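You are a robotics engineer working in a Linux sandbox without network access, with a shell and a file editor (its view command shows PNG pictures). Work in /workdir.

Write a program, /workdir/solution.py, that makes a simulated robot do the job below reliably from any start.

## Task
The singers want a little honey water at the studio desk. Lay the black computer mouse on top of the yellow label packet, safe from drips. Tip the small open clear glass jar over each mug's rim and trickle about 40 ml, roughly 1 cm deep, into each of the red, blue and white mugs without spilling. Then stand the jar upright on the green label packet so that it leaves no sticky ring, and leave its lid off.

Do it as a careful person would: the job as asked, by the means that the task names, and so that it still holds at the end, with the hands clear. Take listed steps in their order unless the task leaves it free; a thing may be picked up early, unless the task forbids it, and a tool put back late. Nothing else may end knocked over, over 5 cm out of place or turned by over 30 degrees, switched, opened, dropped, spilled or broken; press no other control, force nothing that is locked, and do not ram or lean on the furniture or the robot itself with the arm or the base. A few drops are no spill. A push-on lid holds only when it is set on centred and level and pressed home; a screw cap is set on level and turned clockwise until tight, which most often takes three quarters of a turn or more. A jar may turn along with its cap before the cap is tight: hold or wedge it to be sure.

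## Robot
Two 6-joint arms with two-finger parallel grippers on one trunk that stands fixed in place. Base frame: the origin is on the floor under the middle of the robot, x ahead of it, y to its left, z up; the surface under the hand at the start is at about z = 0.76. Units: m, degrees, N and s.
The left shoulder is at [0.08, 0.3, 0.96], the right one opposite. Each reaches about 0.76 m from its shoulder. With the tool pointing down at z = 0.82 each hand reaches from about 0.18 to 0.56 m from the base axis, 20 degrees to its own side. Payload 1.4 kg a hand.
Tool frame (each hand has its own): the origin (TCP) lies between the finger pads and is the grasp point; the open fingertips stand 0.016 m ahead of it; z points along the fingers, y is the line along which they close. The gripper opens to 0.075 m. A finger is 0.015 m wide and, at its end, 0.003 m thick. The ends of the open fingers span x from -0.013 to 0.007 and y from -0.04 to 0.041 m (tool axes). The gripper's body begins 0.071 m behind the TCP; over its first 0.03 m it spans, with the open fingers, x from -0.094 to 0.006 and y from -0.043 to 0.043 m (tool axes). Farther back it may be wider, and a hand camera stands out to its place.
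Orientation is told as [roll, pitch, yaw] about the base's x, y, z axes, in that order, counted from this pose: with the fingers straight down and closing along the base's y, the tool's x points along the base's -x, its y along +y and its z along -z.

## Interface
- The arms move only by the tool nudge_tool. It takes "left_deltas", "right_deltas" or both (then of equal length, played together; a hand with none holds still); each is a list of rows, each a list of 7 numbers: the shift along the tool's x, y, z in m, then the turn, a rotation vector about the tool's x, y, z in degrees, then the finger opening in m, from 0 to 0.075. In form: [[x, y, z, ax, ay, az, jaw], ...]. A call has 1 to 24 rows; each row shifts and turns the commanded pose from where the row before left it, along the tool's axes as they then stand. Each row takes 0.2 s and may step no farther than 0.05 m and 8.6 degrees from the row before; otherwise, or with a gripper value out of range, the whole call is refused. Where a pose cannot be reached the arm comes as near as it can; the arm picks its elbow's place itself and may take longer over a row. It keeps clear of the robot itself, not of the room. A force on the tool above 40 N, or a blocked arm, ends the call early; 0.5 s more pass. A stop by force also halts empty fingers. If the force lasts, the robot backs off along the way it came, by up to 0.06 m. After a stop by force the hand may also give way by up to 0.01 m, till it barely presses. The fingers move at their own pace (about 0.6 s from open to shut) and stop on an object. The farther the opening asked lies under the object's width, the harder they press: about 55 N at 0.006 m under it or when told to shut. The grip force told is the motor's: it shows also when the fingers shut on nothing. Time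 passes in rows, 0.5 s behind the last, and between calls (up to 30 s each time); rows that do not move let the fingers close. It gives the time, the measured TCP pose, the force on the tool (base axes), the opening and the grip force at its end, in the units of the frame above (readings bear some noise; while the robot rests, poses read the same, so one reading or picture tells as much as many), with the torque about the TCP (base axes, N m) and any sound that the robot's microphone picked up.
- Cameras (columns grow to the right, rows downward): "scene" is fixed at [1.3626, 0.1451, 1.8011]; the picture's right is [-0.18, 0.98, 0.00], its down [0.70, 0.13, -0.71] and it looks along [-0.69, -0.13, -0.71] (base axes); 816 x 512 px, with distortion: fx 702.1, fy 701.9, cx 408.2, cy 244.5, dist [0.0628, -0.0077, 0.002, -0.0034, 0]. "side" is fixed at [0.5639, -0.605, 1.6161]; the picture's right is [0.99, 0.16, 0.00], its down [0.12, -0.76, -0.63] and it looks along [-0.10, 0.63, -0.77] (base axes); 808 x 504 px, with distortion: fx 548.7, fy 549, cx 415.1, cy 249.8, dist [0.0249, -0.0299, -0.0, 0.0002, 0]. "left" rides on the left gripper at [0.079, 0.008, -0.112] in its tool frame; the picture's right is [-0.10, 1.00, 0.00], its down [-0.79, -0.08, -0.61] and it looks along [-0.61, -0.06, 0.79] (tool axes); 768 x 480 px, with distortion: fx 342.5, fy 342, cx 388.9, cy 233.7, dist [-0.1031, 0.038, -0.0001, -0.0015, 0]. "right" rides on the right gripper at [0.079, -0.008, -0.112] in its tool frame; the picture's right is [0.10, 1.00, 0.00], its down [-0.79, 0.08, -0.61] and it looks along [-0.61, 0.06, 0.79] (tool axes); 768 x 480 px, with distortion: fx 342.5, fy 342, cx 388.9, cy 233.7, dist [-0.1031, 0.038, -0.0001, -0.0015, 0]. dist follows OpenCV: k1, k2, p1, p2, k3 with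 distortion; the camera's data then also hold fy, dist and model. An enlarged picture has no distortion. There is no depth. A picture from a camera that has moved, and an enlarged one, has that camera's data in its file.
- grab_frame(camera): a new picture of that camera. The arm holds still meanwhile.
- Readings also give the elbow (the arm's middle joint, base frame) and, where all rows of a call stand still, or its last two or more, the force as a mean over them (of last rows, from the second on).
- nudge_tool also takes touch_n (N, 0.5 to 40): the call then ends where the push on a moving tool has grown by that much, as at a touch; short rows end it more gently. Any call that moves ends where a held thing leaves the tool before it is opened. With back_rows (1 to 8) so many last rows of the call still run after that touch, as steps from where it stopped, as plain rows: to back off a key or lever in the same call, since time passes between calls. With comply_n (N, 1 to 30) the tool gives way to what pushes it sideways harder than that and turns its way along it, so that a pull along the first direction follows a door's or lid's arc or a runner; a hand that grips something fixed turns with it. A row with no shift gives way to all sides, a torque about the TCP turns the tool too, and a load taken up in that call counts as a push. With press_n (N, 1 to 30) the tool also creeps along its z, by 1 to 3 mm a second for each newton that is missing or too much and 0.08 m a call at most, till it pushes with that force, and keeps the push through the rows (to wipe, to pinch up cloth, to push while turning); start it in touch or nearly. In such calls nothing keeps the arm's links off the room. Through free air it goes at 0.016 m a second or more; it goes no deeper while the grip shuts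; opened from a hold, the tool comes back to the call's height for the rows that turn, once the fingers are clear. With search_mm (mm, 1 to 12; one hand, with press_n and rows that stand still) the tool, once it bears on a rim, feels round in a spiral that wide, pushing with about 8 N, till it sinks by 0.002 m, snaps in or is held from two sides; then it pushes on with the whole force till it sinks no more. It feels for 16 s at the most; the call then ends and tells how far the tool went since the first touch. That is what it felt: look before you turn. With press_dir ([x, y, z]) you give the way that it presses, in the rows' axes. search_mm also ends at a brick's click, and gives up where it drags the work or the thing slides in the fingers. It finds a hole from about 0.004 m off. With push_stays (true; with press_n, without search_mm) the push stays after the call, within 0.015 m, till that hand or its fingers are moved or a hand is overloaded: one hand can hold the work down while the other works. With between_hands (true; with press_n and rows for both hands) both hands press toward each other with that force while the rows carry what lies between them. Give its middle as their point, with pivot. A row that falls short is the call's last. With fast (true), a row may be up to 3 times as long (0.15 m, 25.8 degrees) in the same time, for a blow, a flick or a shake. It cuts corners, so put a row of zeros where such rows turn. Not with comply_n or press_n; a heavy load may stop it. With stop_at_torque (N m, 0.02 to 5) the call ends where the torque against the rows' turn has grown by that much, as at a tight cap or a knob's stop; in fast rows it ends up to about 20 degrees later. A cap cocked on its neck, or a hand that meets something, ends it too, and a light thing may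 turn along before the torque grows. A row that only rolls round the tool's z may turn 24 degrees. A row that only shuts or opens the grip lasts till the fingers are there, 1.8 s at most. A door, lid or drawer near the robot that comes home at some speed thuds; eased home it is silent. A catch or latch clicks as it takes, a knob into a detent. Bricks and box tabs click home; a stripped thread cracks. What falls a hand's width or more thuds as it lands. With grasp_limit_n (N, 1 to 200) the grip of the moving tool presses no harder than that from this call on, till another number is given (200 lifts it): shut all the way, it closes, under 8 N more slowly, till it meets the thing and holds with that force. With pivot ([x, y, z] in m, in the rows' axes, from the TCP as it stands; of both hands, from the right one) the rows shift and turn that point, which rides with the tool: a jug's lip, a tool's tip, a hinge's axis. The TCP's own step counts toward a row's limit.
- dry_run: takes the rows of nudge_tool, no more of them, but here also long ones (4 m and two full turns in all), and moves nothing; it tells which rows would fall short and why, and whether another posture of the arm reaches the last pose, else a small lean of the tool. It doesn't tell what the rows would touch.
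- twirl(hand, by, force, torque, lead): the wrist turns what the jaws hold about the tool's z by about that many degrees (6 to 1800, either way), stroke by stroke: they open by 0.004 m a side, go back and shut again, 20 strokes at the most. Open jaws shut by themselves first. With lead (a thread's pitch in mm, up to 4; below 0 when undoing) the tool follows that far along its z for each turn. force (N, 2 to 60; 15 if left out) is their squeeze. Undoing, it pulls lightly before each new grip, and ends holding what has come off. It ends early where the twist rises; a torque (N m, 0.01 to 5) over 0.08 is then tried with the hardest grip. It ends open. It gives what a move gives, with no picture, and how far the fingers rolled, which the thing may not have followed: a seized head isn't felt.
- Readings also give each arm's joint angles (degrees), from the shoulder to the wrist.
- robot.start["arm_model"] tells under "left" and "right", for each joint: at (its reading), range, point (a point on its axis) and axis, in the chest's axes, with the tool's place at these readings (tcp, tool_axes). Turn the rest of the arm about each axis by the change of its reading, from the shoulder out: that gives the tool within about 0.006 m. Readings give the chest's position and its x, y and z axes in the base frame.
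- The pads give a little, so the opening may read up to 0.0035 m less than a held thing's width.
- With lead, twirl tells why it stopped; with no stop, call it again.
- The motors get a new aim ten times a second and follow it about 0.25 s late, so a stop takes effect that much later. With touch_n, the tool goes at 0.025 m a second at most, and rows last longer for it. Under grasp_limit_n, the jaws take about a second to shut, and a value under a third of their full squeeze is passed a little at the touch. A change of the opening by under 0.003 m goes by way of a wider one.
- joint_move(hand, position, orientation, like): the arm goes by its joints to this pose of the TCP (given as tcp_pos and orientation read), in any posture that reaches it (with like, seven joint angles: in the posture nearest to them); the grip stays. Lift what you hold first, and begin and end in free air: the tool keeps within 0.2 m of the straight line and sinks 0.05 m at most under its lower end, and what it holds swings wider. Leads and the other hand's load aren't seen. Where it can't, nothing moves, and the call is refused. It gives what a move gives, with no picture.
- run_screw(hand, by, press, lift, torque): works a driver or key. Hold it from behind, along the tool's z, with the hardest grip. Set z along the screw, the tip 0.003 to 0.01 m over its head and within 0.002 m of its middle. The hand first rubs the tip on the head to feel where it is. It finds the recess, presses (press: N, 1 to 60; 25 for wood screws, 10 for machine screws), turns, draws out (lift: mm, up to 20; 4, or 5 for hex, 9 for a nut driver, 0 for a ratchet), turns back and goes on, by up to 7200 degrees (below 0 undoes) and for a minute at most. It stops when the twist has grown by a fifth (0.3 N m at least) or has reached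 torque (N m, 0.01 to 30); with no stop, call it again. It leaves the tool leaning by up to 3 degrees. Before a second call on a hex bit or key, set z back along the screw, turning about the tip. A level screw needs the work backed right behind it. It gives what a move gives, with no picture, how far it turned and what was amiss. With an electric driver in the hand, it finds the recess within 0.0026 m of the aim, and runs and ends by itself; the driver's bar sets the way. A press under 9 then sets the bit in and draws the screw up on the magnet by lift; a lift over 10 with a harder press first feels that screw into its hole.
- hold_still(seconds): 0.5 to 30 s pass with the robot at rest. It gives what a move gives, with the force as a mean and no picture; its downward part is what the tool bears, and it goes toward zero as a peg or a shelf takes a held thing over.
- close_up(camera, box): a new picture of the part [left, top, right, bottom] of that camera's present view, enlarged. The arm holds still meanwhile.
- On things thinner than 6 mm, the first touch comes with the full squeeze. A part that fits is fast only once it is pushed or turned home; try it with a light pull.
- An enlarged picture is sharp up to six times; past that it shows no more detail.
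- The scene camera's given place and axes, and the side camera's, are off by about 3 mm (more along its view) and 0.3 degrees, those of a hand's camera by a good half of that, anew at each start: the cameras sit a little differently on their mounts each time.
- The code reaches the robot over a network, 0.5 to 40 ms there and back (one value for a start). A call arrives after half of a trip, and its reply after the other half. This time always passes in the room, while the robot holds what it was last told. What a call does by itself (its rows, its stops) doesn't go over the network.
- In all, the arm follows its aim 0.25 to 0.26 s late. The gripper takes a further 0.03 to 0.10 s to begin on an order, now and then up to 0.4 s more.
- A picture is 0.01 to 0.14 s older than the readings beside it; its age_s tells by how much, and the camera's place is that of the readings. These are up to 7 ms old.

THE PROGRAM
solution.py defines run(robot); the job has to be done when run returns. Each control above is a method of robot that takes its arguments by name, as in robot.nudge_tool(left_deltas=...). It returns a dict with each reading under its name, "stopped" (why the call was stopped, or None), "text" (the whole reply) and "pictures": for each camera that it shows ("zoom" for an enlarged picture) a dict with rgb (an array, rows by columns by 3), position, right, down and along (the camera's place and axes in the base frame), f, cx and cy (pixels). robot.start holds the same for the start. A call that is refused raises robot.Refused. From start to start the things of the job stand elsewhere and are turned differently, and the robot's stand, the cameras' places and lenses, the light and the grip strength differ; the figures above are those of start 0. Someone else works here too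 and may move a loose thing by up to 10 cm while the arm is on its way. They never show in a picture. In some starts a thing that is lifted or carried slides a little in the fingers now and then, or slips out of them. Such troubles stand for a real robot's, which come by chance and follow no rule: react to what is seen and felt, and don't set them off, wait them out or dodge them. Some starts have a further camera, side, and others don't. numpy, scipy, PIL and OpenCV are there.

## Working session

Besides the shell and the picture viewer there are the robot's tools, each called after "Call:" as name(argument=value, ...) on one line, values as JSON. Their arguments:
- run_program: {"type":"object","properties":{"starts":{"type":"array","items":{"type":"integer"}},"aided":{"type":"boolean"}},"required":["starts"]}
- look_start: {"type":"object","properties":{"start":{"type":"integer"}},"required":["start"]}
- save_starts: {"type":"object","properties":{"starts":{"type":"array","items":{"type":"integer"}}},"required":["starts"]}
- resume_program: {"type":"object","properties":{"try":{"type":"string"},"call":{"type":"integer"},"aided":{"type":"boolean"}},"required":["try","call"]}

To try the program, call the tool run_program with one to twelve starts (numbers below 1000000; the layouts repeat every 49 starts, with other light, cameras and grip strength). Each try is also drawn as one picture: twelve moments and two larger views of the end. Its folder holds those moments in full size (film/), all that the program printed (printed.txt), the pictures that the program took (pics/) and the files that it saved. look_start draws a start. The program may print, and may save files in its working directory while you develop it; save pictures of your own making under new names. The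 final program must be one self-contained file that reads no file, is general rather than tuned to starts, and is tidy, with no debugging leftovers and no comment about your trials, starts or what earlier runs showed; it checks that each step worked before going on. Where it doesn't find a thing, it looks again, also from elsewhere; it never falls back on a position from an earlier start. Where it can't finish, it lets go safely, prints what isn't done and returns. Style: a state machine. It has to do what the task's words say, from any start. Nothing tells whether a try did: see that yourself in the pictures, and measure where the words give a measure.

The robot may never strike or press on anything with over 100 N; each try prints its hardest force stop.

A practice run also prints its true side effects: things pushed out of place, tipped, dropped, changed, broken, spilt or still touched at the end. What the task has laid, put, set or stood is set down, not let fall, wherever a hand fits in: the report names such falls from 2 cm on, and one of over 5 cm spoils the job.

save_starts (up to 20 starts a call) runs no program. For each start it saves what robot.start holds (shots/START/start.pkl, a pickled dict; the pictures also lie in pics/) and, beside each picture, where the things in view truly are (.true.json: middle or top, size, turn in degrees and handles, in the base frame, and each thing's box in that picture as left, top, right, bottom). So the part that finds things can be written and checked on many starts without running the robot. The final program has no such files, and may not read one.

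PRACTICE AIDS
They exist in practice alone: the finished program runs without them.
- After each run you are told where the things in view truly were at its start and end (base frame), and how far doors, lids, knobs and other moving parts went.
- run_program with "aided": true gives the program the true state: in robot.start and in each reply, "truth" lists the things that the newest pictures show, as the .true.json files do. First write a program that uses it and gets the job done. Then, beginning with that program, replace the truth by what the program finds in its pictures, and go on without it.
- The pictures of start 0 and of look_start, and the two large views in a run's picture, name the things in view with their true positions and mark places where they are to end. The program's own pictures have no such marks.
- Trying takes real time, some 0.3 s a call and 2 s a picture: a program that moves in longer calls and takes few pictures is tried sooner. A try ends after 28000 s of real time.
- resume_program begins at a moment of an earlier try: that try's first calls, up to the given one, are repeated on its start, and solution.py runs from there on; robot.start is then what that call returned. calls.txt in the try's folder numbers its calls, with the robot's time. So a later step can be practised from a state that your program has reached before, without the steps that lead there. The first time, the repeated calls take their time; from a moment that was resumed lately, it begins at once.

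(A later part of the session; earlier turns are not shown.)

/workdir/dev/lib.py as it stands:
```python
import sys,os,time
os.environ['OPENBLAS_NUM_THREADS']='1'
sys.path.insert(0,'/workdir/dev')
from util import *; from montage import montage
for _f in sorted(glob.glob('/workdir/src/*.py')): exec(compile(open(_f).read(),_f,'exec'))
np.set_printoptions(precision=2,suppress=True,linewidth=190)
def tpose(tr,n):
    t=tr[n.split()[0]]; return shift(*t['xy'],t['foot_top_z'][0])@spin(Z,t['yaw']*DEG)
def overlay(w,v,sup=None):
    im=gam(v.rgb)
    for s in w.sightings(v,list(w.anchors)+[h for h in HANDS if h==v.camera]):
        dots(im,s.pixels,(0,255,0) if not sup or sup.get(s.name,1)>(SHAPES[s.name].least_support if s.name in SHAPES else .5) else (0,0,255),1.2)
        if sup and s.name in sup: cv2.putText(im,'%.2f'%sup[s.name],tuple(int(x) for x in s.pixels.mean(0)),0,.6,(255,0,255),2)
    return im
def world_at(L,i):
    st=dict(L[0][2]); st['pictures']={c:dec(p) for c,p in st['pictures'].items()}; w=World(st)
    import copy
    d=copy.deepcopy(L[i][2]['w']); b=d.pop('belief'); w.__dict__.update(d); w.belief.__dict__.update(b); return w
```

View /workdir/out/m3.png

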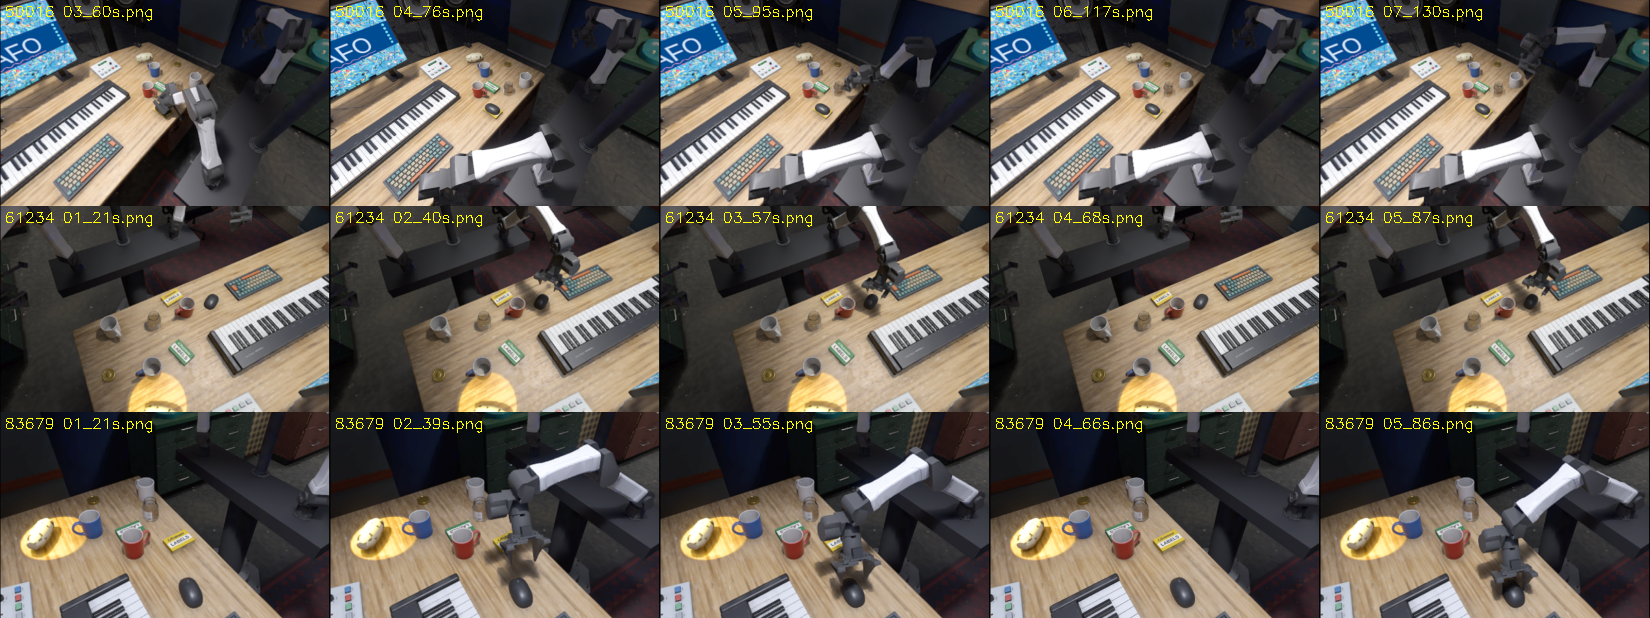

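Call:
run_program(starts=[147001,196004,245007,294009,343011,392014,441017,490021,539022,588027,637030,686035])

```text
start 147001: the program ran to its end; ended at 215 s after 155 calls; force stops 0; side effects: none; picture: runs/034_start147001/film.png
truly, at the start (base frame, m): computer mouse middle [0.592, 0.083, 0.777], turned 2.0 degrees; label packet middle [0.456, 0.094, 0.77], turned -158.0 degrees; honey jar middle [0.395, -0.093, 0.808], turned -176.0 degrees; mug middle [0.681, 0.067, 0.807], turned 92.0 degrees; mug middle [0.636, -0.228, 0.807], turned -179.0 degrees; mug middle [0.537, -0.332, 0.807], turned -12.0 degrees; label packet middle [0.594, -0.07, 0.77], turned -3.0 degrees; enter key middle [0.526, 0.444, 0.779], slid to -0.0 (shut 0.0, open 0.002); lid middle [0.65, -0.35, 0.767], turned -90.0 degrees; space key middle [0.493, 0.591, 0.779], slid to -0.0 (shut 0.0, open 0.002); computer keyboard middle [0.535, 0.58, 0.772], turned -90.0 degrees; keyboard d five key middle [0.754, 0.337, 0.8], turned to -0.0 degrees (shut 0.0, open 2.0); keyboard g five key middle [0.754, 0.262, 0.8], turned to -0.0 degrees (shut 0.0, open 2.0); keyboard a five key middle [0.754, 0.237, 0.8], turned to -0.0 degrees (shut 0.0, open 2.0); keyboard e five key middle [0.763, 0.31, 0.8], turned to -0.0 degrees (shut 0.0, open 2.0); keyboard f five key middle [0.763, 0.289, 0.8], turned to -0.0 degrees (shut 0.0, open 2.0)
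truly, at the end (base frame, m): computer mouse middle [0.458, 0.095, 0.797], turned 106.0 degrees; label packet middle [0.455, 0.096, 0.77], turned -158.0 degrees; honey jar middle [0.595, -0.069, 0.828], turned 180.0 degrees; mug middle [0.681, 0.067, 0.807], turned 92.0 degrees; mug middle [0.636, -0.228, 0.807], turned -179.0 degrees; mug middle [0.537, -0.332, 0.807], turned -12.0 degrees; label packet middle [0.594, -0.07, 0.77], turned -3.0 degrees; space key middle [0.493, 0.591, 0.779], slid to -0.0 (shut 0.0, open 0.002); enter key middle [0.526, 0.444, 0.779], slid to -0.0 (shut 0.0, open 0.002); computer keyboard middle [0.535, 0.58, 0.772], turned -90.0 degrees
truly, parts that move: enter key slides from 0 (shut) to 2 (open) mm: -0 at the start, -0 to -0 on the way, -0 at the end; space key slides from 0 (shut) to 2 (open) mm: -0 at the start, -0 to -0 on the way, -0 at the end; keyboard d five key turns from 0 (shut) to 2 (open) degrees: -0 at the start, -0 to -0 on the way, -0 at the end; keyboard g five key turns from 0 (shut) to 2 (open) degrees: -0 at the start, -0 to -0 on the way, -0 at the end; keyboard a five key turns from 0 (shut) to 2 (open) degrees: -0 at the start, -0 to -0 on the way, -0 at the end; keyboard e five key turns from 0 (shut) to 2 (open) degrees: -0 at the start, -0 to -0 on the way, -0 at the end; keyboard f five key turns from 0 (shut) to 2 (open) degrees: -0 at the start, -0 to -0 on the way, -0 at the end; keyboard b five key turns from 0 (shut) to 2 (open) degrees: -0 at the start, -0 to -0 on the way, -0 at the end
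The job is done.

start 196004: the program ran to its end; ended at 205 s after 151 calls; force stops 0; side effects: none; picture: runs/034_start196004/film.png
truly, at the start (base frame, m): computer mouse middle [0.555, 0.306, 0.777], turned -104.0 degrees; label packet middle [0.383, 0.116, 0.77], turned -16.0 degrees; honey jar middle [0.405, -0.05, 0.808], turned -115.0 degrees; mug middle [0.601, 0.129, 0.807], turned -166.0 degrees; mug middle [0.541, -0.138, 0.807], turned 105.0 degrees; mug middle [0.473, -0.291, 0.807], turned -2.0 degrees; label packet middle [0.599, -0.012, 0.77], turned -8.0 degrees; enter key middle [0.476, 0.494, 0.779], slid to -0.0 (shut 0.0, open 0.002); space key middle [0.443, 0.641, 0.779], slid to -0.0 (shut 0.0, open 0.002); computer keyboard middle [0.485, 0.63, 0.772], turned -90.0 degrees; lid middle [0.6, -0.3, 0.767], turned -90.0 degrees; keyboard d four key middle [0.704, 0.562, 0.8], turned to -0.0 degrees (shut 0.0, open 2.0); keyboard g four key middle [0.704, 0.487, 0.8], turned to -0.0 degrees (shut 0.0, open 2.0); keyboard a four key middle [0.704, 0.462, 0.8], turned to -0.0 degrees (shut 0.0, open 2.0); keyboard e four key middle [0.713, 0.535, 0.8], turned to -0.0 degrees (shut 0.0, open 2.0); keyboard f four key middle [0.713, 0.514, 0.8], turned to -0.0 degrees (shut 0.0, open 2.0)
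truly, at the end (base frame, m): computer mouse middle [0.385, 0.118, 0.797], turned -106.0 degrees; label packet middle [0.385, 0.119, 0.77], turned -16.0 degrees; honey jar middle [0.598, -0.013, 0.828], turned -165.0 degrees; mug middle [0.601, 0.129, 0.807], turned -166.0 degrees; mug middle [0.541, -0.138, 0.807], turned 105.0 degrees; mug middle [0.473, -0.291, 0.807], turned -2.0 degrees; label packet middle [0.599, -0.012, 0.77], turned -8.0 degrees; space key middle [0.443, 0.641, 0.779], slid to -0.0 (shut 0.0, open 0.002); enter key middle [0.476, 0.494, 0.779], slid to -0.0 (shut 0.0, open 0.002); computer keyboard middle [0.485, 0.63, 0.772], turned -90.0 degrees
truly, parts that move: enter key slides from 0 (shut) to 2 (open) mm: -0 at the start, -0 to -0 on the way, -0 at the end; space key slides from 0 (shut) to 2 (open) mm: -0 at the start, -0 to -0 on the way, -0 at the end; keyboard d four key turns from 0 (shut) to 2 (open) degrees: -0 at the start, -0 to -0 on the way, -0 at the end; keyboard g four key turns from 0 (shut) to 2 (open) degrees: -0 at the start, -0 to -0 on the way, -0 at the end; keyboard a four key turns from 0 (shut) to 2 (open) degrees: -0 at the start, -0 to -0 on the way, -0 at the end; keyboard e four key turns from 0 (shut) to 2 (open) degrees: -0 at the start, -0 to -0 on the way, -0 at the end; keyboard f four key turns from 0 (shut) to 2 (open) degrees: -0 at the start, -0 to -0 on the way, -0 at the end; keyboard g five key turns from 0 (shut) to 2 (open) degrees: -0 at the start, -0 to -0 on the way, -0 at the end
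The job is done.

start 245007: the program ran to its end; ended at 215 s after 162 calls; force stops 0; side effects: none; picture: runs/034_start245007/film.png
truly, at the start (base frame, m): computer mouse middle [0.409, 0.212, 0.777], turned 89.0 degrees; label packet middle [0.449, 0.091, 0.77], turned 138.0 degrees; honey jar middle [0.374, -0.057, 0.808], turned -99.0 degrees; mug middle [0.661, 0.071, 0.807], turned -178.0 degrees; mug middle [0.654, -0.152, 0.807], turned 1.0 degrees; mug middle [0.486, -0.189, 0.807], turned -85.0 degrees; label packet middle [0.58, -0.053, 0.77], turned -4.0 degrees; enter key middle [0.476, 0.444, 0.779], slid to -0.0 (shut 0.0, open 0.002); lid middle [0.6, -0.35, 0.767], turned -90.0 degrees; desk writing board middle [0.558, -0.153, 0.679], slid to 0.0 (shut 0.0, open 0.32); space key middle [0.443, 0.591, 0.779], slid to -0.0 (shut 0.0, open 0.002); computer keyboard middle [0.485, 0.58, 0.772], turned -90.0 degrees; keyboard d five key middle [0.704, 0.337, 0.8], turned to -0.0 degrees (shut 0.0, open 2.0); keyboard g five key middle [0.704, 0.262, 0.8], turned to -0.0 degrees (shut 0.0, open 2.0); keyboard a five key middle [0.704, 0.237, 0.8], turned to -0.0 degrees (shut 0.0, open 2.0); keyboard e five key middle [0.713, 0.31, 0.8], turned to -0.0 degrees (shut 0.0, open 2.0)
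truly, at the end (base frame, m): computer mouse middle [0.452, 0.093, 0.797], turned 47.0 degrees; label packet middle [0.451, 0.093, 0.77], turned 138.0 degrees; honey jar middle [0.581, -0.055, 0.828], turned -159.0 degrees; mug middle [0.661, 0.071, 0.807], turned -178.0 degrees; mug middle [0.654, -0.152, 0.807], turned 1.0 degrees; mug middle [0.486, -0.189, 0.807], turned -85.0 degrees; label packet middle [0.58, -0.053, 0.77], turned -4.0 degrees; space key middle [0.443, 0.591, 0.779], slid to -0.0 (shut 0.0, open 0.002); computer keyboard middle [0.485, 0.58, 0.772], turned -90.0 degrees; enter key middle [0.476, 0.444, 0.779], slid to -0.0 (shut 0.0, open 0.002)
truly, parts that move: enter key slides from 0 (shut) to 2 (open) mm: -0 at the start, -0 to -0 on the way, -0 at the end; desk writing board slides from 0 (shut) to 320 (open) mm: 0 at the start, 0 to 0 on the way, 0 at the end; space key slides from 0 (shut) to 2 (open) mm: -0 at the start, -0 to -0 on the way, -0 at the end; keyboard d five key turns from 0 (shut) to 2 (open) degrees: -0 at the start, -0 to -0 on the way, -0 at the end; keyboard g five key turns from 0 (shut) to 2 (open) degrees: -0 at the start, -0 to -0 on the way, -0 at the end; keyboard a five key turns from 0 (shut) to 2 (open) degrees: -0 at the start, -0 to -0 on the way, -0 at the end; keyboard e five key turns from 0 (shut) to 2 (open) degrees: -0 at the start, -0 to -0 on the way, -0 at the end; keyboard f five key turns from 0 (shut) to 2 (open) degrees: -0 at the start, -0 to -0 on the way, -0 at the end
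The job is done.

start 294009: the program ran to its end; ended at 207 s after 156 calls; force stops 0; side effects: none; picture: runs/034_start294009/film.png
truly, at the start (base frame, m): computer mouse middle [0.481, 0.286, 0.777], turned -87.0 degrees; label packet middle [0.402, 0.138, 0.77], turned 168.0 degrees; honey jar middle [0.449, -0.027, 0.808], turned -139.0 degrees; mug middle [0.559, 0.12, 0.807], turned -63.0 degrees; mug middle [0.678, -0.123, 0.807], turned -32.0 degrees; mug middle [0.375, -0.154, 0.807], turned 166.0 degrees; label packet middle [0.551, -0.105, 0.77], turned -84.0 degrees; enter key middle [0.476, 0.494, 0.779], slid to -0.0 (shut 0.0, open 0.002); lid middle [0.6, -0.3, 0.767], turned -90.0 degrees; keyboard g five key middle [0.704, 0.312, 0.8], turned to -0.0 degrees (shut 0.0, open 2.0); keyboard a five key middle [0.704, 0.287, 0.8], turned to -0.0 degrees (shut 0.0, open 2.0); keyboard f five key middle [0.713, 0.339, 0.8], turned to -0.0 degrees (shut 0.0, open 2.0); keyboard d five key middle [0.704, 0.387, 0.8], turned to -0.0 degrees (shut 0.0, open 2.0); keyboard b five key middle [0.713, 0.26, 0.8], turned to -0.0 degrees (shut 0.0, open 2.0); keyboard e five key middle [0.713, 0.36, 0.8], turned to -0.0 degrees (shut 0.0, open 2.0); keyboard c six key middle [0.718, 0.237, 0.8], turned to -0.0 degrees (shut 0.0, open 2.0)
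truly, at the end (base frame, m): computer mouse middle [0.403, 0.142, 0.797], turned -104.0 degrees; label packet middle [0.403, 0.142, 0.77], turned 167.0 degrees; honey jar middle [0.552, -0.104, 0.828], turned 167.0 degrees; mug middle [0.559, 0.12, 0.807], turned -63.0 degrees; mug middle [0.678, -0.123, 0.807], turned -32.0 degrees; mug middle [0.375, -0.154, 0.807], turned 166.0 degrees; label packet middle [0.551, -0.105, 0.77], turned -84.0 degrees; space key middle [0.443, 0.641, 0.779], slid to -0.0 (shut 0.0, open 0.002); enter key middle [0.476, 0.494, 0.779], slid to -0.0 (shut 0.0, open 0.002); computer keyboard middle [0.485, 0.63, 0.772], turned -90.0 degrees
truly, parts that move: enter key slides from 0 (shut) to 2 (open) mm: -0 at the start, -0 to -0 on the way, -0 at the end; keyboard g five key turns from 0 (shut) to 2 (open) degrees: -0 at the start, -0 to -0 on the way, -0 at the end; keyboard a five key turns from 0 (shut) to 2 (open) degrees: -0 at the start, -0 to -0 on the way, -0 at the end; keyboard f five key turns from 0 (shut) to 2 (open) degrees: -0 at the start, -0 to -0 on the way, -0 at the end; keyboard d five key turns from 0 (shut) to 2 (open) degrees: -0 at the start, -0 to -0 on the way, -0 at the end; keyboard b five key turns from 0 (shut) to 2 (open) degrees: -0 at the start, -0 to -0 on the way, -0 at the end; keyboard e five key turns from 0 (shut) to 2 (open) degrees: -0 at the start, -0 to -0 on the way, -0 at the end; keyboard c six key turns from 0 (shut) to 2 (open) degrees: -0 at the start, -0 to -0 on the way, -0 at the end
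The job is done.

start 343011: the program ran to its end; ended at 244 s after 176 calls; force stops 0; side effects: none; picture: runs/034_start343011/film.png
truly, at the start (base frame, m): computer mouse middle [0.476, 0.218, 0.777], turned -66.0 degrees; label packet middle [0.358, 0.067, 0.77], turned 43.0 degrees; honey jar middle [0.336, -0.111, 0.808], turned -132.0 degrees; mug middle [0.547, 0.057, 0.807], turned 164.0 degrees; mug middle [0.615, -0.245, 0.807], turned 15.0 degrees; mug middle [0.439, -0.268, 0.807], turned -142.0 degrees; label packet middle [0.573, -0.063, 0.77], turned 23.0 degrees; enter key middle [0.476, 0.444, 0.779], slid to -0.0 (shut 0.0, open 0.002); lid middle [0.6, -0.35, 0.767], turned -90.0 degrees; space key middle [0.443, 0.591, 0.779], slid to -0.0 (shut 0.0, open 0.002); computer keyboard middle [0.485, 0.58, 0.772], turned -90.0 degrees; keyboard d five key middle [0.704, 0.337, 0.8], turned to -0.0 degrees (shut 0.0, open 2.0); keyboard g five key middle [0.704, 0.262, 0.8], turned to -0.0 degrees (shut 0.0, open 2.0); keyboard a five key middle [0.704, 0.237, 0.8], turned to -0.0 degrees (shut 0.0, open 2.0); keyboard e five key middle [0.713, 0.31, 0.8], turned to -0.0 degrees (shut 0.0, open 2.0); keyboard f five key middle [0.713, 0.289, 0.8], turned to -0.0 degrees (shut 0.0, open 2.0)
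truly, at the end (base frame, m): computer mouse middle [0.355, 0.067, 0.797], turned 133.0 degrees; label packet middle [0.357, 0.069, 0.77], turned 43.0 degrees; honey jar middle [0.575, -0.061, 0.828], turned 160.0 degrees; mug middle [0.547, 0.057, 0.807], turned 164.0 degrees; mug middle [0.615, -0.245, 0.807], turned 15.0 degrees; mug middle [0.439, -0.268, 0.807], turned -142.0 degrees; label packet middle [0.573, -0.063, 0.77], turned 23.0 degrees; space key middle [0.443, 0.591, 0.779], slid to -0.0 (shut 0.0, open 0.002); computer keyboard middle [0.485, 0.58, 0.772], turned -90.0 degrees; enter key middle [0.476, 0.444, 0.779], slid to -0.0 (shut 0.0, open 0.002); lid middle [0.6, -0.35, 0.767], turned -90.0 degrees
truly, parts that move: enter key slides from 0 (shut) to 2 (open) mm: -0 at the start, -0 to -0 on the way, -0 at the end; space key slides from 0 (shut) to 2 (open) mm: -0 at the start, -0 to -0 on the way, -0 at the end; keyboard d five key turns from 0 (shut) to 2 (open) degrees: -0 at the start, -0 to -0 on the way, -0 at the end; keyboard g five key turns from 0 (shut) to 2 (open) degrees: -0 at the start, -0 to -0 on the way, -0 at the end; keyboard a five key turns from 0 (shut) to 2 (open) degrees: -0 at the start, -0 to -0 on the way, -0 at the end; keyboard e five key turns from 0 (shut) to 2 (open) degrees: -0 at the start, -0 to -0 on the way, -0 at the end; keyboard f five key turns from 0 (shut) to 2 (open) degrees: -0 at the start, -0 to -0 on the way, -0 at the end; keyboard b five key turns from 0 (shut) to 2 (open) degrees: -0 at the start, -0 to -0 on the way, -0 at the end
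TAKE: not where it was: mouse
The job is done.

start 392014: the program ran to its end; ended at 204 s after 154 calls; force stops 0; side effects: none; picture: runs/034_start392014/film.png
truly, at the start (base frame, m): computer mouse middle [0.506, 0.194, 0.777], turned -9.0 degrees; label packet middle [0.536, 0.074, 0.77], turned 169.0 degrees; honey jar middle [0.47, -0.033, 0.808], turned 44.0 degrees; mug middle [0.715, 0.057, 0.807], turned -33.0 degrees; mug middle [0.672, -0.244, 0.807], turned 5.0 degrees; mug middle [0.493, -0.303, 0.807], turned -121.0 degrees; label packet middle [0.59, -0.06, 0.77], turned 0.0 degrees; enter key middle [0.526, 0.444, 0.779], slid to -0.0 (shut 0.0, open 0.002); lid middle [0.65, -0.35, 0.767], turned -90.0 degrees; space key middle [0.493, 0.591, 0.779], slid to -0.0 (shut 0.0, open 0.002); computer keyboard middle [0.535, 0.58, 0.772], turned -90.0 degrees; keyboard d five key middle [0.754, 0.337, 0.8], turned to -0.0 degrees (shut 0.0, open 2.0); keyboard g five key middle [0.754, 0.262, 0.8], turned to -0.0 degrees (shut 0.0, open 2.0); keyboard a five key middle [0.754, 0.237, 0.8], turned to -0.0 degrees (shut 0.0, open 2.0); keyboard e five key middle [0.763, 0.31, 0.8], turned to -0.0 degrees (shut 0.0, open 2.0); keyboard f five key middle [0.763, 0.289, 0.8], turned to -0.0 degrees (shut 0.0, open 2.0)
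truly, at the end (base frame, m): computer mouse middle [0.538, 0.073, 0.797], turned 78.0 degrees; label packet middle [0.536, 0.074, 0.77], turned 169.0 degrees; honey jar middle [0.592, -0.06, 0.828], turned 44.0 degrees; mug middle [0.715, 0.057, 0.807], turned -33.0 degrees; mug middle [0.672, -0.244, 0.807], turned 5.0 degrees; mug middle [0.493, -0.303, 0.807], turned -121.0 degrees; label packet middle [0.59, -0.06, 0.77], turned 0.0 degrees; space key middle [0.493, 0.591, 0.779], slid to -0.0 (shut 0.0, open 0.002); computer keyboard middle [0.535, 0.58, 0.772], turned -90.0 degrees; enter key middle [0.526, 0.444, 0.779], slid to -0.0 (shut 0.0, open 0.002)
truly, parts that move: enter key slides from 0 (shut) to 2 (open) mm: -0 at the start, -0 to -0 on the way, -0 at the end; space key slides from 0 (shut) to 2 (open) mm: -0 at the start, -0 to -0 on the way, -0 at the end; keyboard d five key turns from 0 (shut) to 2 (open) degrees: -0 at the start, -0 to -0 on the way, -0 at the end; keyboard g five key turns from 0 (shut) to 2 (open) degrees: -0 at the start, -0 to -0 on the way, -0 at the end; keyboard a five key turns from 0 (shut) to 2 (open) degrees: -0 at the start, -0 to -0 on the way, -0 at the end; keyboard e five key turns from 0 (shut) to 2 (open) degrees: -0 at the start, -0 to -0 on the way, -0 at the end; keyboard f five key turns from 0 (shut) to 2 (open) degrees: -0 at the start, -0 to -0 on the way, -0 at the end; keyboard b five key turns from 0 (shut) to 2 (open) degrees: -0 at the start, -0 to -0 on the way, -0 at the end
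The job is done.

start 441017: the program ran to its end; ended at 213 s after 318 calls; force stops 0; side effects: honey jar tipped; spilled 135 ml or g; honey jar was dropped, not set down; something was spilt; picture: runs/034_start441017/film.png
truly, at the start (base frame, m): computer mouse middle [0.525, 0.222, 0.777], turned 86.0 degrees; label packet middle [0.521, 0.127, 0.77], turned -178.0 degrees; honey jar middle [0.454, 0.004, 0.808], turned -130.0 degrees; mug middle [0.768, 0.048, 0.807], turned -97.0 degrees; mug middle [0.7, -0.12, 0.807], turned -5.0 degrees; mug middle [0.575, -0.275, 0.807], turned 171.0 degrees; label packet middle [0.64, -0.01, 0.77], turned 0.0 degrees; enter key middle [0.576, 0.494, 0.779], slid to -0.0 (shut 0.0, open 0.002); lid middle [0.7, -0.3, 0.767], turned -90.0 degrees; space key middle [0.543, 0.641, 0.779], slid to -0.0 (shut 0.0, open 0.002); desk writing board middle [0.658, -0.103, 0.679], slid to 0.0 (shut 0.0, open 0.32); computer keyboard middle [0.585, 0.63, 0.772], turned -90.0 degrees; keyboard g five key middle [0.804, 0.312, 0.8], turned to -0.0 degrees (shut 0.0, open 2.0); keyboard a five key middle [0.804, 0.287, 0.8], turned to -0.0 degrees (shut 0.0, open 2.0); keyboard d five key middle [0.804, 0.387, 0.8], turned to -0.0 degrees (shut 0.0, open 2.0); keyboard f five key middle [0.813, 0.339, 0.8], turned to -0.0 degrees (shut 0.0, open 2.0)
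truly, at the end (base frame, m): computer mouse middle [0.522, 0.127, 0.797], turned 92.0 degrees; label packet middle [0.521, 0.127, 0.77], turned -178.0 degrees; honey jar middle [0.451, -0.074, 0.795], turned 175.0 degrees; mug middle [0.768, 0.048, 0.807], turned -97.0 degrees; mug middle [0.7, -0.12, 0.807], turned -5.0 degrees; mug middle [0.575, -0.275, 0.807], turned 171.0 degrees; label packet middle [0.64, -0.01, 0.77], turned 0.0 degrees
truly, parts that move: enter key slides from 0 (shut) to 2 (open) mm: -0 at the start, -0 to -0 on the way, -0 at the end; space key slides from 0 (shut) to 2 (open) mm: -0 at the start, -0 to -0 on the way, -0 at the end; desk writing board slides from 0 (shut) to 320 (open) mm: 0 at the start, 0 to 0 on the way, 0 at the end; keyboard g five key turns from 0 (shut) to 2 (open) degrees: -0 at the start, -0 to -0 on the way, -0 at the end; keyboard a five key turns from 0 (shut) to 2 (open) degrees: -0 at the start, -0 to -0 on the way, -0 at the end; keyboard d five key turns from 0 (shut) to 2 (open) degrees: -0 at the start, -0 to -0 on the way, -0 at the end; keyboard f five key turns from 0 (shut) to 2 (open) degrees: -0 at the start, -0 to -0 on the way, -0 at the end; keyboard b five key turns from 0 (shut) to 2 (open) degrees: -0 at the start, -0 to -0 on the way, -0 at the end
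TAKE: stopped in row 17 (left hand): the held thing left the tool; the commanded pose is now the measured one
Not found: jar
Not done: the jar is not on the green packet; the red mug lacks its portion; the blue mug lacks its portion; the white mug lacks its portion

start 490021: the program ran to its end; ended at 237 s after 177 calls; force stops 0; side effects: none; picture: runs/034_start490021/film.png
truly, at the start (base frame, m): computer mouse middle [0.659, 0.288, 0.777], turned 117.0 degrees; label packet middle [0.509, 0.13, 0.77], turned 174.0 degrees; honey jar middle [0.569, -0.022, 0.808], turned -67.0 degrees; mug middle [0.662, 0.101, 0.807], turned -31.0 degrees; mug middle [0.776, -0.16, 0.807], turned -46.0 degrees; mug middle [0.532, -0.246, 0.807], turned -109.0 degrees; label packet middle [0.698, -0.02, 0.77], turned 177.0 degrees; enter key middle [0.576, 0.494, 0.779], slid to -0.0 (shut 0.0, open 0.002); lid middle [0.7, -0.3, 0.767], turned -90.0 degrees; space key middle [0.543, 0.641, 0.779], slid to -0.0 (shut 0.0, open 0.002); desk writing board middle [0.658, -0.103, 0.679], slid to 0.0 (shut 0.0, open 0.32); computer keyboard middle [0.585, 0.63, 0.772], turned -90.0 degrees; keyboard g five key middle [0.804, 0.312, 0.8], turned to -0.0 degrees (shut 0.0, open 2.0); keyboard a five key middle [0.804, 0.287, 0.8], turned to -0.0 degrees (shut 0.0, open 2.0); keyboard d five key middle [0.804, 0.387, 0.8], turned to -0.0 degrees (shut 0.0, open 2.0); keyboard f five key middle [0.813, 0.339, 0.8], turned to -0.0 degrees (shut 0.0, open 2.0)
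truly, at the end (base frame, m): computer mouse middle [0.508, 0.13, 0.797], turned 84.0 degrees; label packet middle [0.509, 0.13, 0.77], turned 174.0 degrees; honey jar middle [0.698, -0.017, 0.828], turned -90.0 degrees; mug middle [0.662, 0.101, 0.807], turned -31.0 degrees; mug middle [0.776, -0.16, 0.807], turned -46.0 degrees; mug middle [0.532, -0.246, 0.807], turned -109.0 degrees; label packet middle [0.698, -0.02, 0.77], turned 177.0 degrees; space key middle [0.543, 0.641, 0.779], slid to -0.0 (shut 0.0, open 0.002); enter key middle [0.576, 0.494, 0.779], slid to -0.0 (shut 0.0, open 0.002); computer keyboard middle [0.585, 0.63, 0.772], turned -90.0 degrees
truly, parts that move: enter key slides from 0 (shut) to 2 (open) mm: -0 at the start, -0 to -0 on the way, -0 at the end; space key slides from 0 (shut) to 2 (open) mm: -0 at the start, -0 to -0 on the way, -0 at the end; desk writing board slides from 0 (shut) to 320 (open) mm: 0 at the start, 0 to 0 on the way, 0 at the end; keyboard g five key turns from 0 (shut) to 2 (open) degrees: -0 at the start, -0 to -0 on the way, -0 at the end; keyboard a five key turns from 0 (shut) to 2 (open) degrees: -0 at the start, -0 to -0 on the way, -0 at the end; keyboard d five key turns from 0 (shut) to 2 (open) degrees: -0 at the start, -0 to -0 on the way, -0 at the end; keyboard f five key turns from 0 (shut) to 2 (open) degrees: -0 at the start, -0 to -0 on the way, -0 at the end; keyboard b five key turns from 0 (shut) to 2 (open) degrees: -0 at the start, -0 to -0 on the way, -0 at the end
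TAKE: not where it was: mouse
The job is done.

start 539022: the program ran to its end; ended at 220 s after 169 calls; force stops 0; side effects: none; picture: runs/034_start539022/film.png
truly, at the start (base frame, m): computer mouse middle [0.444, 0.339, 0.777], turned -128.0 degrees; label packet middle [0.4, 0.121, 0.77], turned 153.0 degrees; honey jar middle [0.548, 0.118, 0.808], turned 59.0 degrees; mug middle [0.687, 0.114, 0.807], turned 153.0 degrees; mug middle [0.647, -0.123, 0.807], turned 104.0 degrees; mug middle [0.44, -0.288, 0.807], turned -159.0 degrees; label packet middle [0.59, -0.01, 0.77], turned 0.0 degrees; enter key middle [0.526, 0.494, 0.779], slid to -0.0 (shut 0.0, open 0.002); lid middle [0.65, -0.3, 0.767], turned -90.0 degrees; keyboard a five key middle [0.754, 0.287, 0.8], turned to -0.0 degrees (shut 0.0, open 2.0); keyboard g five key middle [0.754, 0.312, 0.8], turned to -0.0 degrees (shut 0.0, open 2.0); space key middle [0.493, 0.641, 0.779], slid to -0.0 (shut 0.0, open 0.002); keyboard b five key middle [0.763, 0.26, 0.8], turned to -0.0 degrees (shut 0.0, open 2.0); keyboard f five key middle [0.763, 0.339, 0.8], turned to -0.0 degrees (shut 0.0, open 2.0); keyboard d five key middle [0.754, 0.387, 0.8], turned to -0.0 degrees (shut 0.0, open 2.0); keyboard e five key middle [0.763, 0.36, 0.8], turned to -0.0 degrees (shut 0.0, open 2.0)
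truly, at the end (base frame, m): computer mouse middle [0.402, 0.123, 0.797], turned -116.0 degrees; label packet middle [0.402, 0.124, 0.77], turned 153.0 degrees; honey jar middle [0.596, -0.009, 0.828], turned 84.0 degrees; mug middle [0.687, 0.114, 0.807], turned 153.0 degrees; mug middle [0.647, -0.123, 0.807], turned 104.0 degrees; mug middle [0.44, -0.288, 0.807], turned -159.0 degrees; label packet middle [0.59, -0.01, 0.77], turned 0.0 degrees; space key middle [0.493, 0.641, 0.779], slid to -0.0 (shut 0.0, open 0.002); enter key middle [0.526, 0.494, 0.779], slid to -0.0 (shut 0.0, open 0.002); computer keyboard middle [0.535, 0.63, 0.772], turned -90.0 degrees
truly, parts that move: enter key slides from 0 (shut) to 2 (open) mm: -0 at the start, -0 to -0 on the way, -0 at the end; keyboard a five key turns from 0 (shut) to 2 (open) degrees: -0 at the start, -0 to -0 on the way, -0 at the end; keyboard g five key turns from 0 (shut) to 2 (open) degrees: -0 at the start, -0 to -0 on the way, -0 at the end; space key slides from 0 (shut) to 2 (open) mm: -0 at the start, -0 to -0 on the way, -0 at the end; keyboard b five key turns from 0 (shut) to 2 (open) degrees: -0 at the start, -0 to -0 on the way, -0 at the end; keyboard f five key turns from 0 (shut) to 2 (open) degrees: -0 at the start, -0 to -0 on the way, -0 at the end; keyboard d five key turns from 0 (shut) to 2 (open) degrees: -0 at the start, -0 to -0 on the way, -0 at the end; keyboard e five key turns from 0 (shut) to 2 (open) degrees: -0 at the start, -0 to -0 on the way, -0 at the end
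POUR: stopped in row 4 (left hand): the arm was blocked; the commanded pose is now the measured one
The job is done.

start 588027: the program ran to its end; ended at 208 s after 154 calls; force stops 0; side effects: none; picture: runs/034_start588027/film.png
truly, at the start (base frame, m): computer mouse middle [0.532, 0.22, 0.777], turned -47.0 degrees; label packet middle [0.361, 0.162, 0.77], turned -174.0 degrees; honey jar middle [0.356, 0.028, 0.808], turned 47.0 degrees; mug middle [0.621, -0.047, 0.807], turned -11.0 degrees; mug middle [0.622, -0.178, 0.807], turned 53.0 degrees; mug middle [0.429, -0.184, 0.807], turned -16.0 degrees; label packet middle [0.48, 0.052, 0.77], turned 169.0 degrees; lid middle [0.6, -0.3, 0.767], turned -90.0 degrees; enter key middle [0.476, 0.494, 0.779], slid to -0.0 (shut 0.0, open 0.002); keyboard g five key middle [0.704, 0.312, 0.8], turned to -0.0 degrees (shut 0.0, open 2.0); keyboard a five key middle [0.704, 0.287, 0.8], turned to -0.0 degrees (shut 0.0, open 2.0); keyboard f five key middle [0.713, 0.339, 0.8], turned to -0.0 degrees (shut 0.0, open 2.0); keyboard d five key middle [0.704, 0.387, 0.8], turned to -0.0 degrees (shut 0.0, open 2.0); keyboard b five key middle [0.713, 0.26, 0.8], turned to -0.0 degrees (shut 0.0, open 2.0); keyboard e five key middle [0.713, 0.36, 0.8], turned to -0.0 degrees (shut 0.0, open 2.0); keyboard c six key middle [0.718, 0.237, 0.8], turned to -0.0 degrees (shut 0.0, open 2.0)
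truly, at the end (base frame, m): computer mouse middle [0.364, 0.161, 0.797], turned -84.0 degrees; label packet middle [0.361, 0.162, 0.77], turned -174.0 degrees; honey jar middle [0.479, 0.054, 0.828], turned -13.0 degrees; mug middle [0.621, -0.047, 0.807], turned -11.0 degrees; mug middle [0.622, -0.178, 0.807], turned 53.0 degrees; mug middle [0.429, -0.184, 0.807], turned -15.0 degrees; label packet middle [0.48, 0.052, 0.77], turned 169.0 degrees; space key middle [0.443, 0.641, 0.779], slid to -0.0 (shut 0.0, open 0.002); enter key middle [0.476, 0.494, 0.779], slid to -0.0 (shut 0.0, open 0.002); computer keyboard middle [0.485, 0.63, 0.772], turned -90.0 degrees
truly, parts that move: enter key slides from 0 (shut) to 2 (open) mm: -0 at the start, -0 to -0 on the way, -0 at the end; keyboard g five key turns from 0 (shut) to 2 (open) degrees: -0 at the start, -0 to -0 on the way, -0 at the end; keyboard a five key turns from 0 (shut) to 2 (open) degrees: -0 at the start, -0 to -0 on the way, -0 at the end; keyboard f five key turns from 0 (shut) to 2 (open) degrees: -0 at the start, -0 to -0 on the way, -0 at the end; keyboard d five key turns from 0 (shut) to 2 (open) degrees: -0 at the start, -0 to -0 on the way, -0 at the end; keyboard b five key turns from 0 (shut) to 2 (open) degrees: -0 at the start, -0 to -0 on the way, -0 at the end; keyboard e five key turns from 0 (shut) to 2 (open) degrees: -0 at the start, -0 to -0 on the way, -0 at the end; keyboard c six key turns from 0 (shut) to 2 (open) degrees: -0 at the start, -0 to -0 on the way, -0 at the end
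The job is done.

start 637030: the program ran to its end; ended at 212 s after 155 calls; force stops 0; side effects: none; picture: runs/034_start637030/film.png
truly, at the start (base frame, m): computer mouse middle [0.619, 0.228, 0.777], turned 21.0 degrees; label packet middle [0.453, 0.106, 0.77], turned 152.0 degrees; honey jar middle [0.405, -0.109, 0.808], turned -135.0 degrees; mug middle [0.615, 0.063, 0.807], turned 15.0 degrees; mug middle [0.624, -0.222, 0.807], turned -165.0 degrees; mug middle [0.515, -0.346, 0.807], turned 13.0 degrees; label packet middle [0.613, -0.064, 0.77], turned 22.0 degrees; enter key middle [0.526, 0.444, 0.779], slid to -0.0 (shut 0.0, open 0.002); lid middle [0.65, -0.35, 0.767], turned -90.0 degrees; space key middle [0.493, 0.591, 0.779], slid to -0.0 (shut 0.0, open 0.002); computer keyboard middle [0.535, 0.58, 0.772], turned -90.0 degrees; keyboard d five key middle [0.754, 0.337, 0.8], turned to -0.0 degrees (shut 0.0, open 2.0); keyboard g five key middle [0.754, 0.262, 0.8], turned to -0.0 degrees (shut 0.0, open 2.0); keyboard a five key middle [0.754, 0.237, 0.8], turned to -0.0 degrees (shut 0.0, open 2.0); keyboard e five key middle [0.763, 0.31, 0.8], turned to -0.0 degrees (shut 0.0, open 2.0); keyboard f five key middle [0.763, 0.289, 0.8], turned to -0.0 degrees (shut 0.0, open 2.0)
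truly, at the end (base frame, m): computer mouse middle [0.455, 0.107, 0.797], turned 61.0 degrees; label packet middle [0.453, 0.106, 0.77], turned 152.0 degrees; honey jar middle [0.612, -0.062, 0.828], turned -115.0 degrees; mug middle [0.615, 0.063, 0.807], turned 15.0 degrees; mug middle [0.624, -0.222, 0.807], turned -165.0 degrees; mug middle [0.515, -0.346, 0.807], turned 13.0 degrees; label packet middle [0.613, -0.064, 0.77], turned 22.0 degrees; space key middle [0.493, 0.591, 0.779], slid to -0.0 (shut 0.0, open 0.002); computer keyboard middle [0.535, 0.58, 0.772], turned -90.0 degrees; enter key middle [0.526, 0.444, 0.779], slid to -0.0 (shut 0.0, open 0.002)
truly, parts that move: enter key slides from 0 (shut) to 2 (open) mm: -0 at the start, -0 to -0 on the way, -0 at the end; space key slides from 0 (shut) to 2 (open) mm: -0 at the start, -0 to -0 on the way, -0 at the end; keyboard d five key turns from 0 (shut) to 2 (open) degrees: -0 at the start, -0 to -0 on the way, -0 at the end; keyboard g five key turns from 0 (shut) to 2 (open) degrees: -0 at the start, -0 to -0 on the way, -0 at the end; keyboard a five key turns from 0 (shut) to 2 (open) degrees: -0 at the start, -0 to -0 on the way, -0 at the end; keyboard e five key turns from 0 (shut) to 2 (open) degrees: -0 at the start, -0 to -0 on the way, -0 at the end; keyboard f five key turns from 0 (shut) to 2 (open) degrees: -0 at the start, -0 to -0 on the way, -0 at the end; keyboard b five key turns from 0 (shut) to 2 (open) degrees: -0 at the start, -0 to -0 on the way, -0 at the end
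The job is done.

start 686035: the program ran to its end; ended at 300 s after 225 calls; force stops 0; side effects: none; picture: runs/034_start686035/film.png
truly, at the start (base frame, m): computer mouse middle [0.575, 0.281, 0.777], turned -10.0 degrees; label packet middle [0.401, 0.111, 0.77], turned -12.0 degrees; honey jar middle [0.458, -0.018, 0.808], turned -54.0 degrees; mug middle [0.712, 0.069, 0.807], turned -15.0 degrees; mug middle [0.633, -0.175, 0.807], turned 13.0 degrees; mug middle [0.444, -0.214, 0.807], turned 42.0 degrees; label packet middle [0.684, -0.057, 0.77], turned 165.0 degrees; enter key middle [0.526, 0.444, 0.779], slid to -0.0 (shut 0.0, open 0.002); lid middle [0.65, -0.35, 0.767], turned -90.0 degrees; space key middle [0.493, 0.591, 0.779], slid to -0.0 (shut 0.0, open 0.002); computer keyboard middle [0.535, 0.58, 0.772], turned -90.0 degrees; keyboard g five key middle [0.754, 0.262, 0.8], turned to -0.0 degrees (shut 0.0, open 2.0); keyboard d five key middle [0.754, 0.337, 0.8], turned to -0.0 degrees (shut 0.0, open 2.0); keyboard a five key middle [0.754, 0.237, 0.8], turned to -0.0 degrees (shut 0.0, open 2.0); keyboard f five key middle [0.763, 0.289, 0.8], turned to -0.0 degrees (shut 0.0, open 2.0); keyboard e five key middle [0.763, 0.31, 0.8], turned to -0.0 degrees (shut 0.0, open 2.0)
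truly, at the end (base frame, m): computer mouse middle [0.404, 0.111, 0.797], turned -98.0 degrees; label packet middle [0.401, 0.111, 0.77], turned -13.0 degrees; honey jar middle [0.677, -0.057, 0.828], turned -75.0 degrees; mug middle [0.712, 0.069, 0.807], turned -15.0 degrees; mug middle [0.633, -0.175, 0.807], turned 13.0 degrees; mug middle [0.444, -0.214, 0.807], turned 42.0 degrees; label packet middle [0.684, -0.057, 0.77], turned 165.0 degrees; space key middle [0.493, 0.591, 0.779], slid to -0.0 (shut 0.0, open 0.002); computer keyboard middle [0.535, 0.58, 0.772], turned -90.0 degrees; enter key middle [0.526, 0.444, 0.779], slid to -0.0 (shut 0.0, open 0.002)
truly, parts that move: enter key slides from 0 (shut) to 2 (open) mm: -0 at the start, -0 to -0 on the way, -0 at the end; space key slides from 0 (shut) to 2 (open) mm: -0 at the start, -0 to -0 on the way, -0 at the end; keyboard g five key turns from 0 (shut) to 2 (open) degrees: -0 at the start, -0 to -0 on the way, -0 at the end; keyboard d five key turns from 0 (shut) to 2 (open) degrees: -0 at the start, -0 to -0 on the way, -0 at the end; keyboard a five key turns from 0 (shut) to 2 (open) degrees: -0 at the start, -0 to -0 on the way, -0 at the end; keyboard f five key turns from 0 (shut) to 2 (open) degrees: -0 at the start, -0 to -0 on the way, -0 at the end; keyboard e five key turns from 0 (shut) to 2 (open) degrees: -0 at the start, -0 to -0 on the way, -0 at the end; keyboard b five key turns from 0 (shut) to 2 (open) degrees: -0 at the start, -0 to -0 on the way, -0 at the end
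TAKE: stopped in row 10 (left hand): the held thing left the tool; the commanded pose is now the measured one
TAKE: stopped in row 9 (left hand): the held thing left the tool; the commanded pose is now the measured one
The job is done.
```

```bash
cd /workdir && md5sum solution.py && ls && cat dev/v20.py && ls -d */034* 2>/dev/null
```

```text
ad31201bd88171907a761745d1568c9c  solution.py
dev
out
pics
runs
shots
solution.py
src
src_bak012
src_bak017
src_bak019
src_bak022
src_bak027
src_bak033
start0
# amounts in runs without a log: jar level before/after each pour (hand camera)
from lib import *
from v13 import unroll
st=pickle.load(open('/workdir/shots/0/start.pkl','rb'))
def one(run):
    F=sorted(glob.glob(f'/workdir/runs/{run}/pics/*.png')); tiles=[]; want=True
    for a,f in zip(F,F[1:]):
        h=f.split('_')[-1][:-4]
        if h not in HANDS or 'zoom' not in a: continue
        p=json.load(open(f[:-3]+'json')); w=World(st); R=np.array([p['right'],p['down'],p['along']]).T@w.mounts[h][:3,:3].T; dip=np.arcsin(-R[2,2])
        if abs(R[2,1])>.5: want=True; continue
        if not want or dip>46*DEG or p['position'][2]<.87: continue
        p['rgb']=cv2.imread(f)[...,::-1]; v=View(h,p); best=(-1,)
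        for z in np.arange(.038,.064,.004):
            w=World(st); w.openings[h]=.068; w.attach('jar',h,inverse(shift(z=z)@pointing(0,dip)@shift(z=-.004))); w.belief.loosen('jar',IN_GRIP*np.repeat([.003,0],3))
            s=w.refine(v,['jar'],w.belief.mean.copy(),w.belief.cov).get('jar',0)
            if s>best[0]: best=(s,inverse(w.eye(h))@w.pose('jar'))
        t=unroll(v,best[1],W=90); cv2.putText(t,run[9:]+':'+f.split('/')[-1][:3],(2,10),0,.36,(0,255,255)); tiles.append(t); want=False
    tiles=tiles[:1]+tiles[1:][-3:]; tiles+=[np.zeros((264,90,3),np.uint8)]*(4-len(tiles)); row=np.hstack([np.zeros((264,22,3),np.uint8)]+[t[:264] for t in tiles])
    for k in range(10,65,10): cv2.putText(row,str(k),(2,(65-k)*4+4),0,.4,(0,255,0))
    return row
rows=[one(r) for r in sys.argv[1:]]
while len(rows)%4: rows.append(np.zeros_like(rows[0]))
cv2.imwrite('/workdir/out/m1.png',np.vstack([np.hstack(rows[k:k+4]) for k in range(0,len(rows),4)]))
runs/034_start147001
runs/034_start196004
runs/034_start245007
runs/034_start294009
runs/034_start343011
runs/034_start392014
runs/034_start441017
runs/034_start490021
runs/034_start539022
runs/034_start588027
runs/034_start637030
runs/034_start686035
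```

```bash
cd /workdir && time python3 dev/v20.py $(ls runs | grep '^034_') ; ls runs/034_start539022; cat runs/034_start539022/printed.txt; grep -n -i -B3 -A6 "block" runs/034_start539022/calls.txt | cut -c1-260
```

```text
calls.txt
film
film.png
pics
printed.txt
solution.py
POUR: stopped in row 4 (left hand): the arm was blocked; the commanded pose is now the measured one
The job is done.
real	0m22.396s
user	0m21.688s
sys	0m0.508s
```

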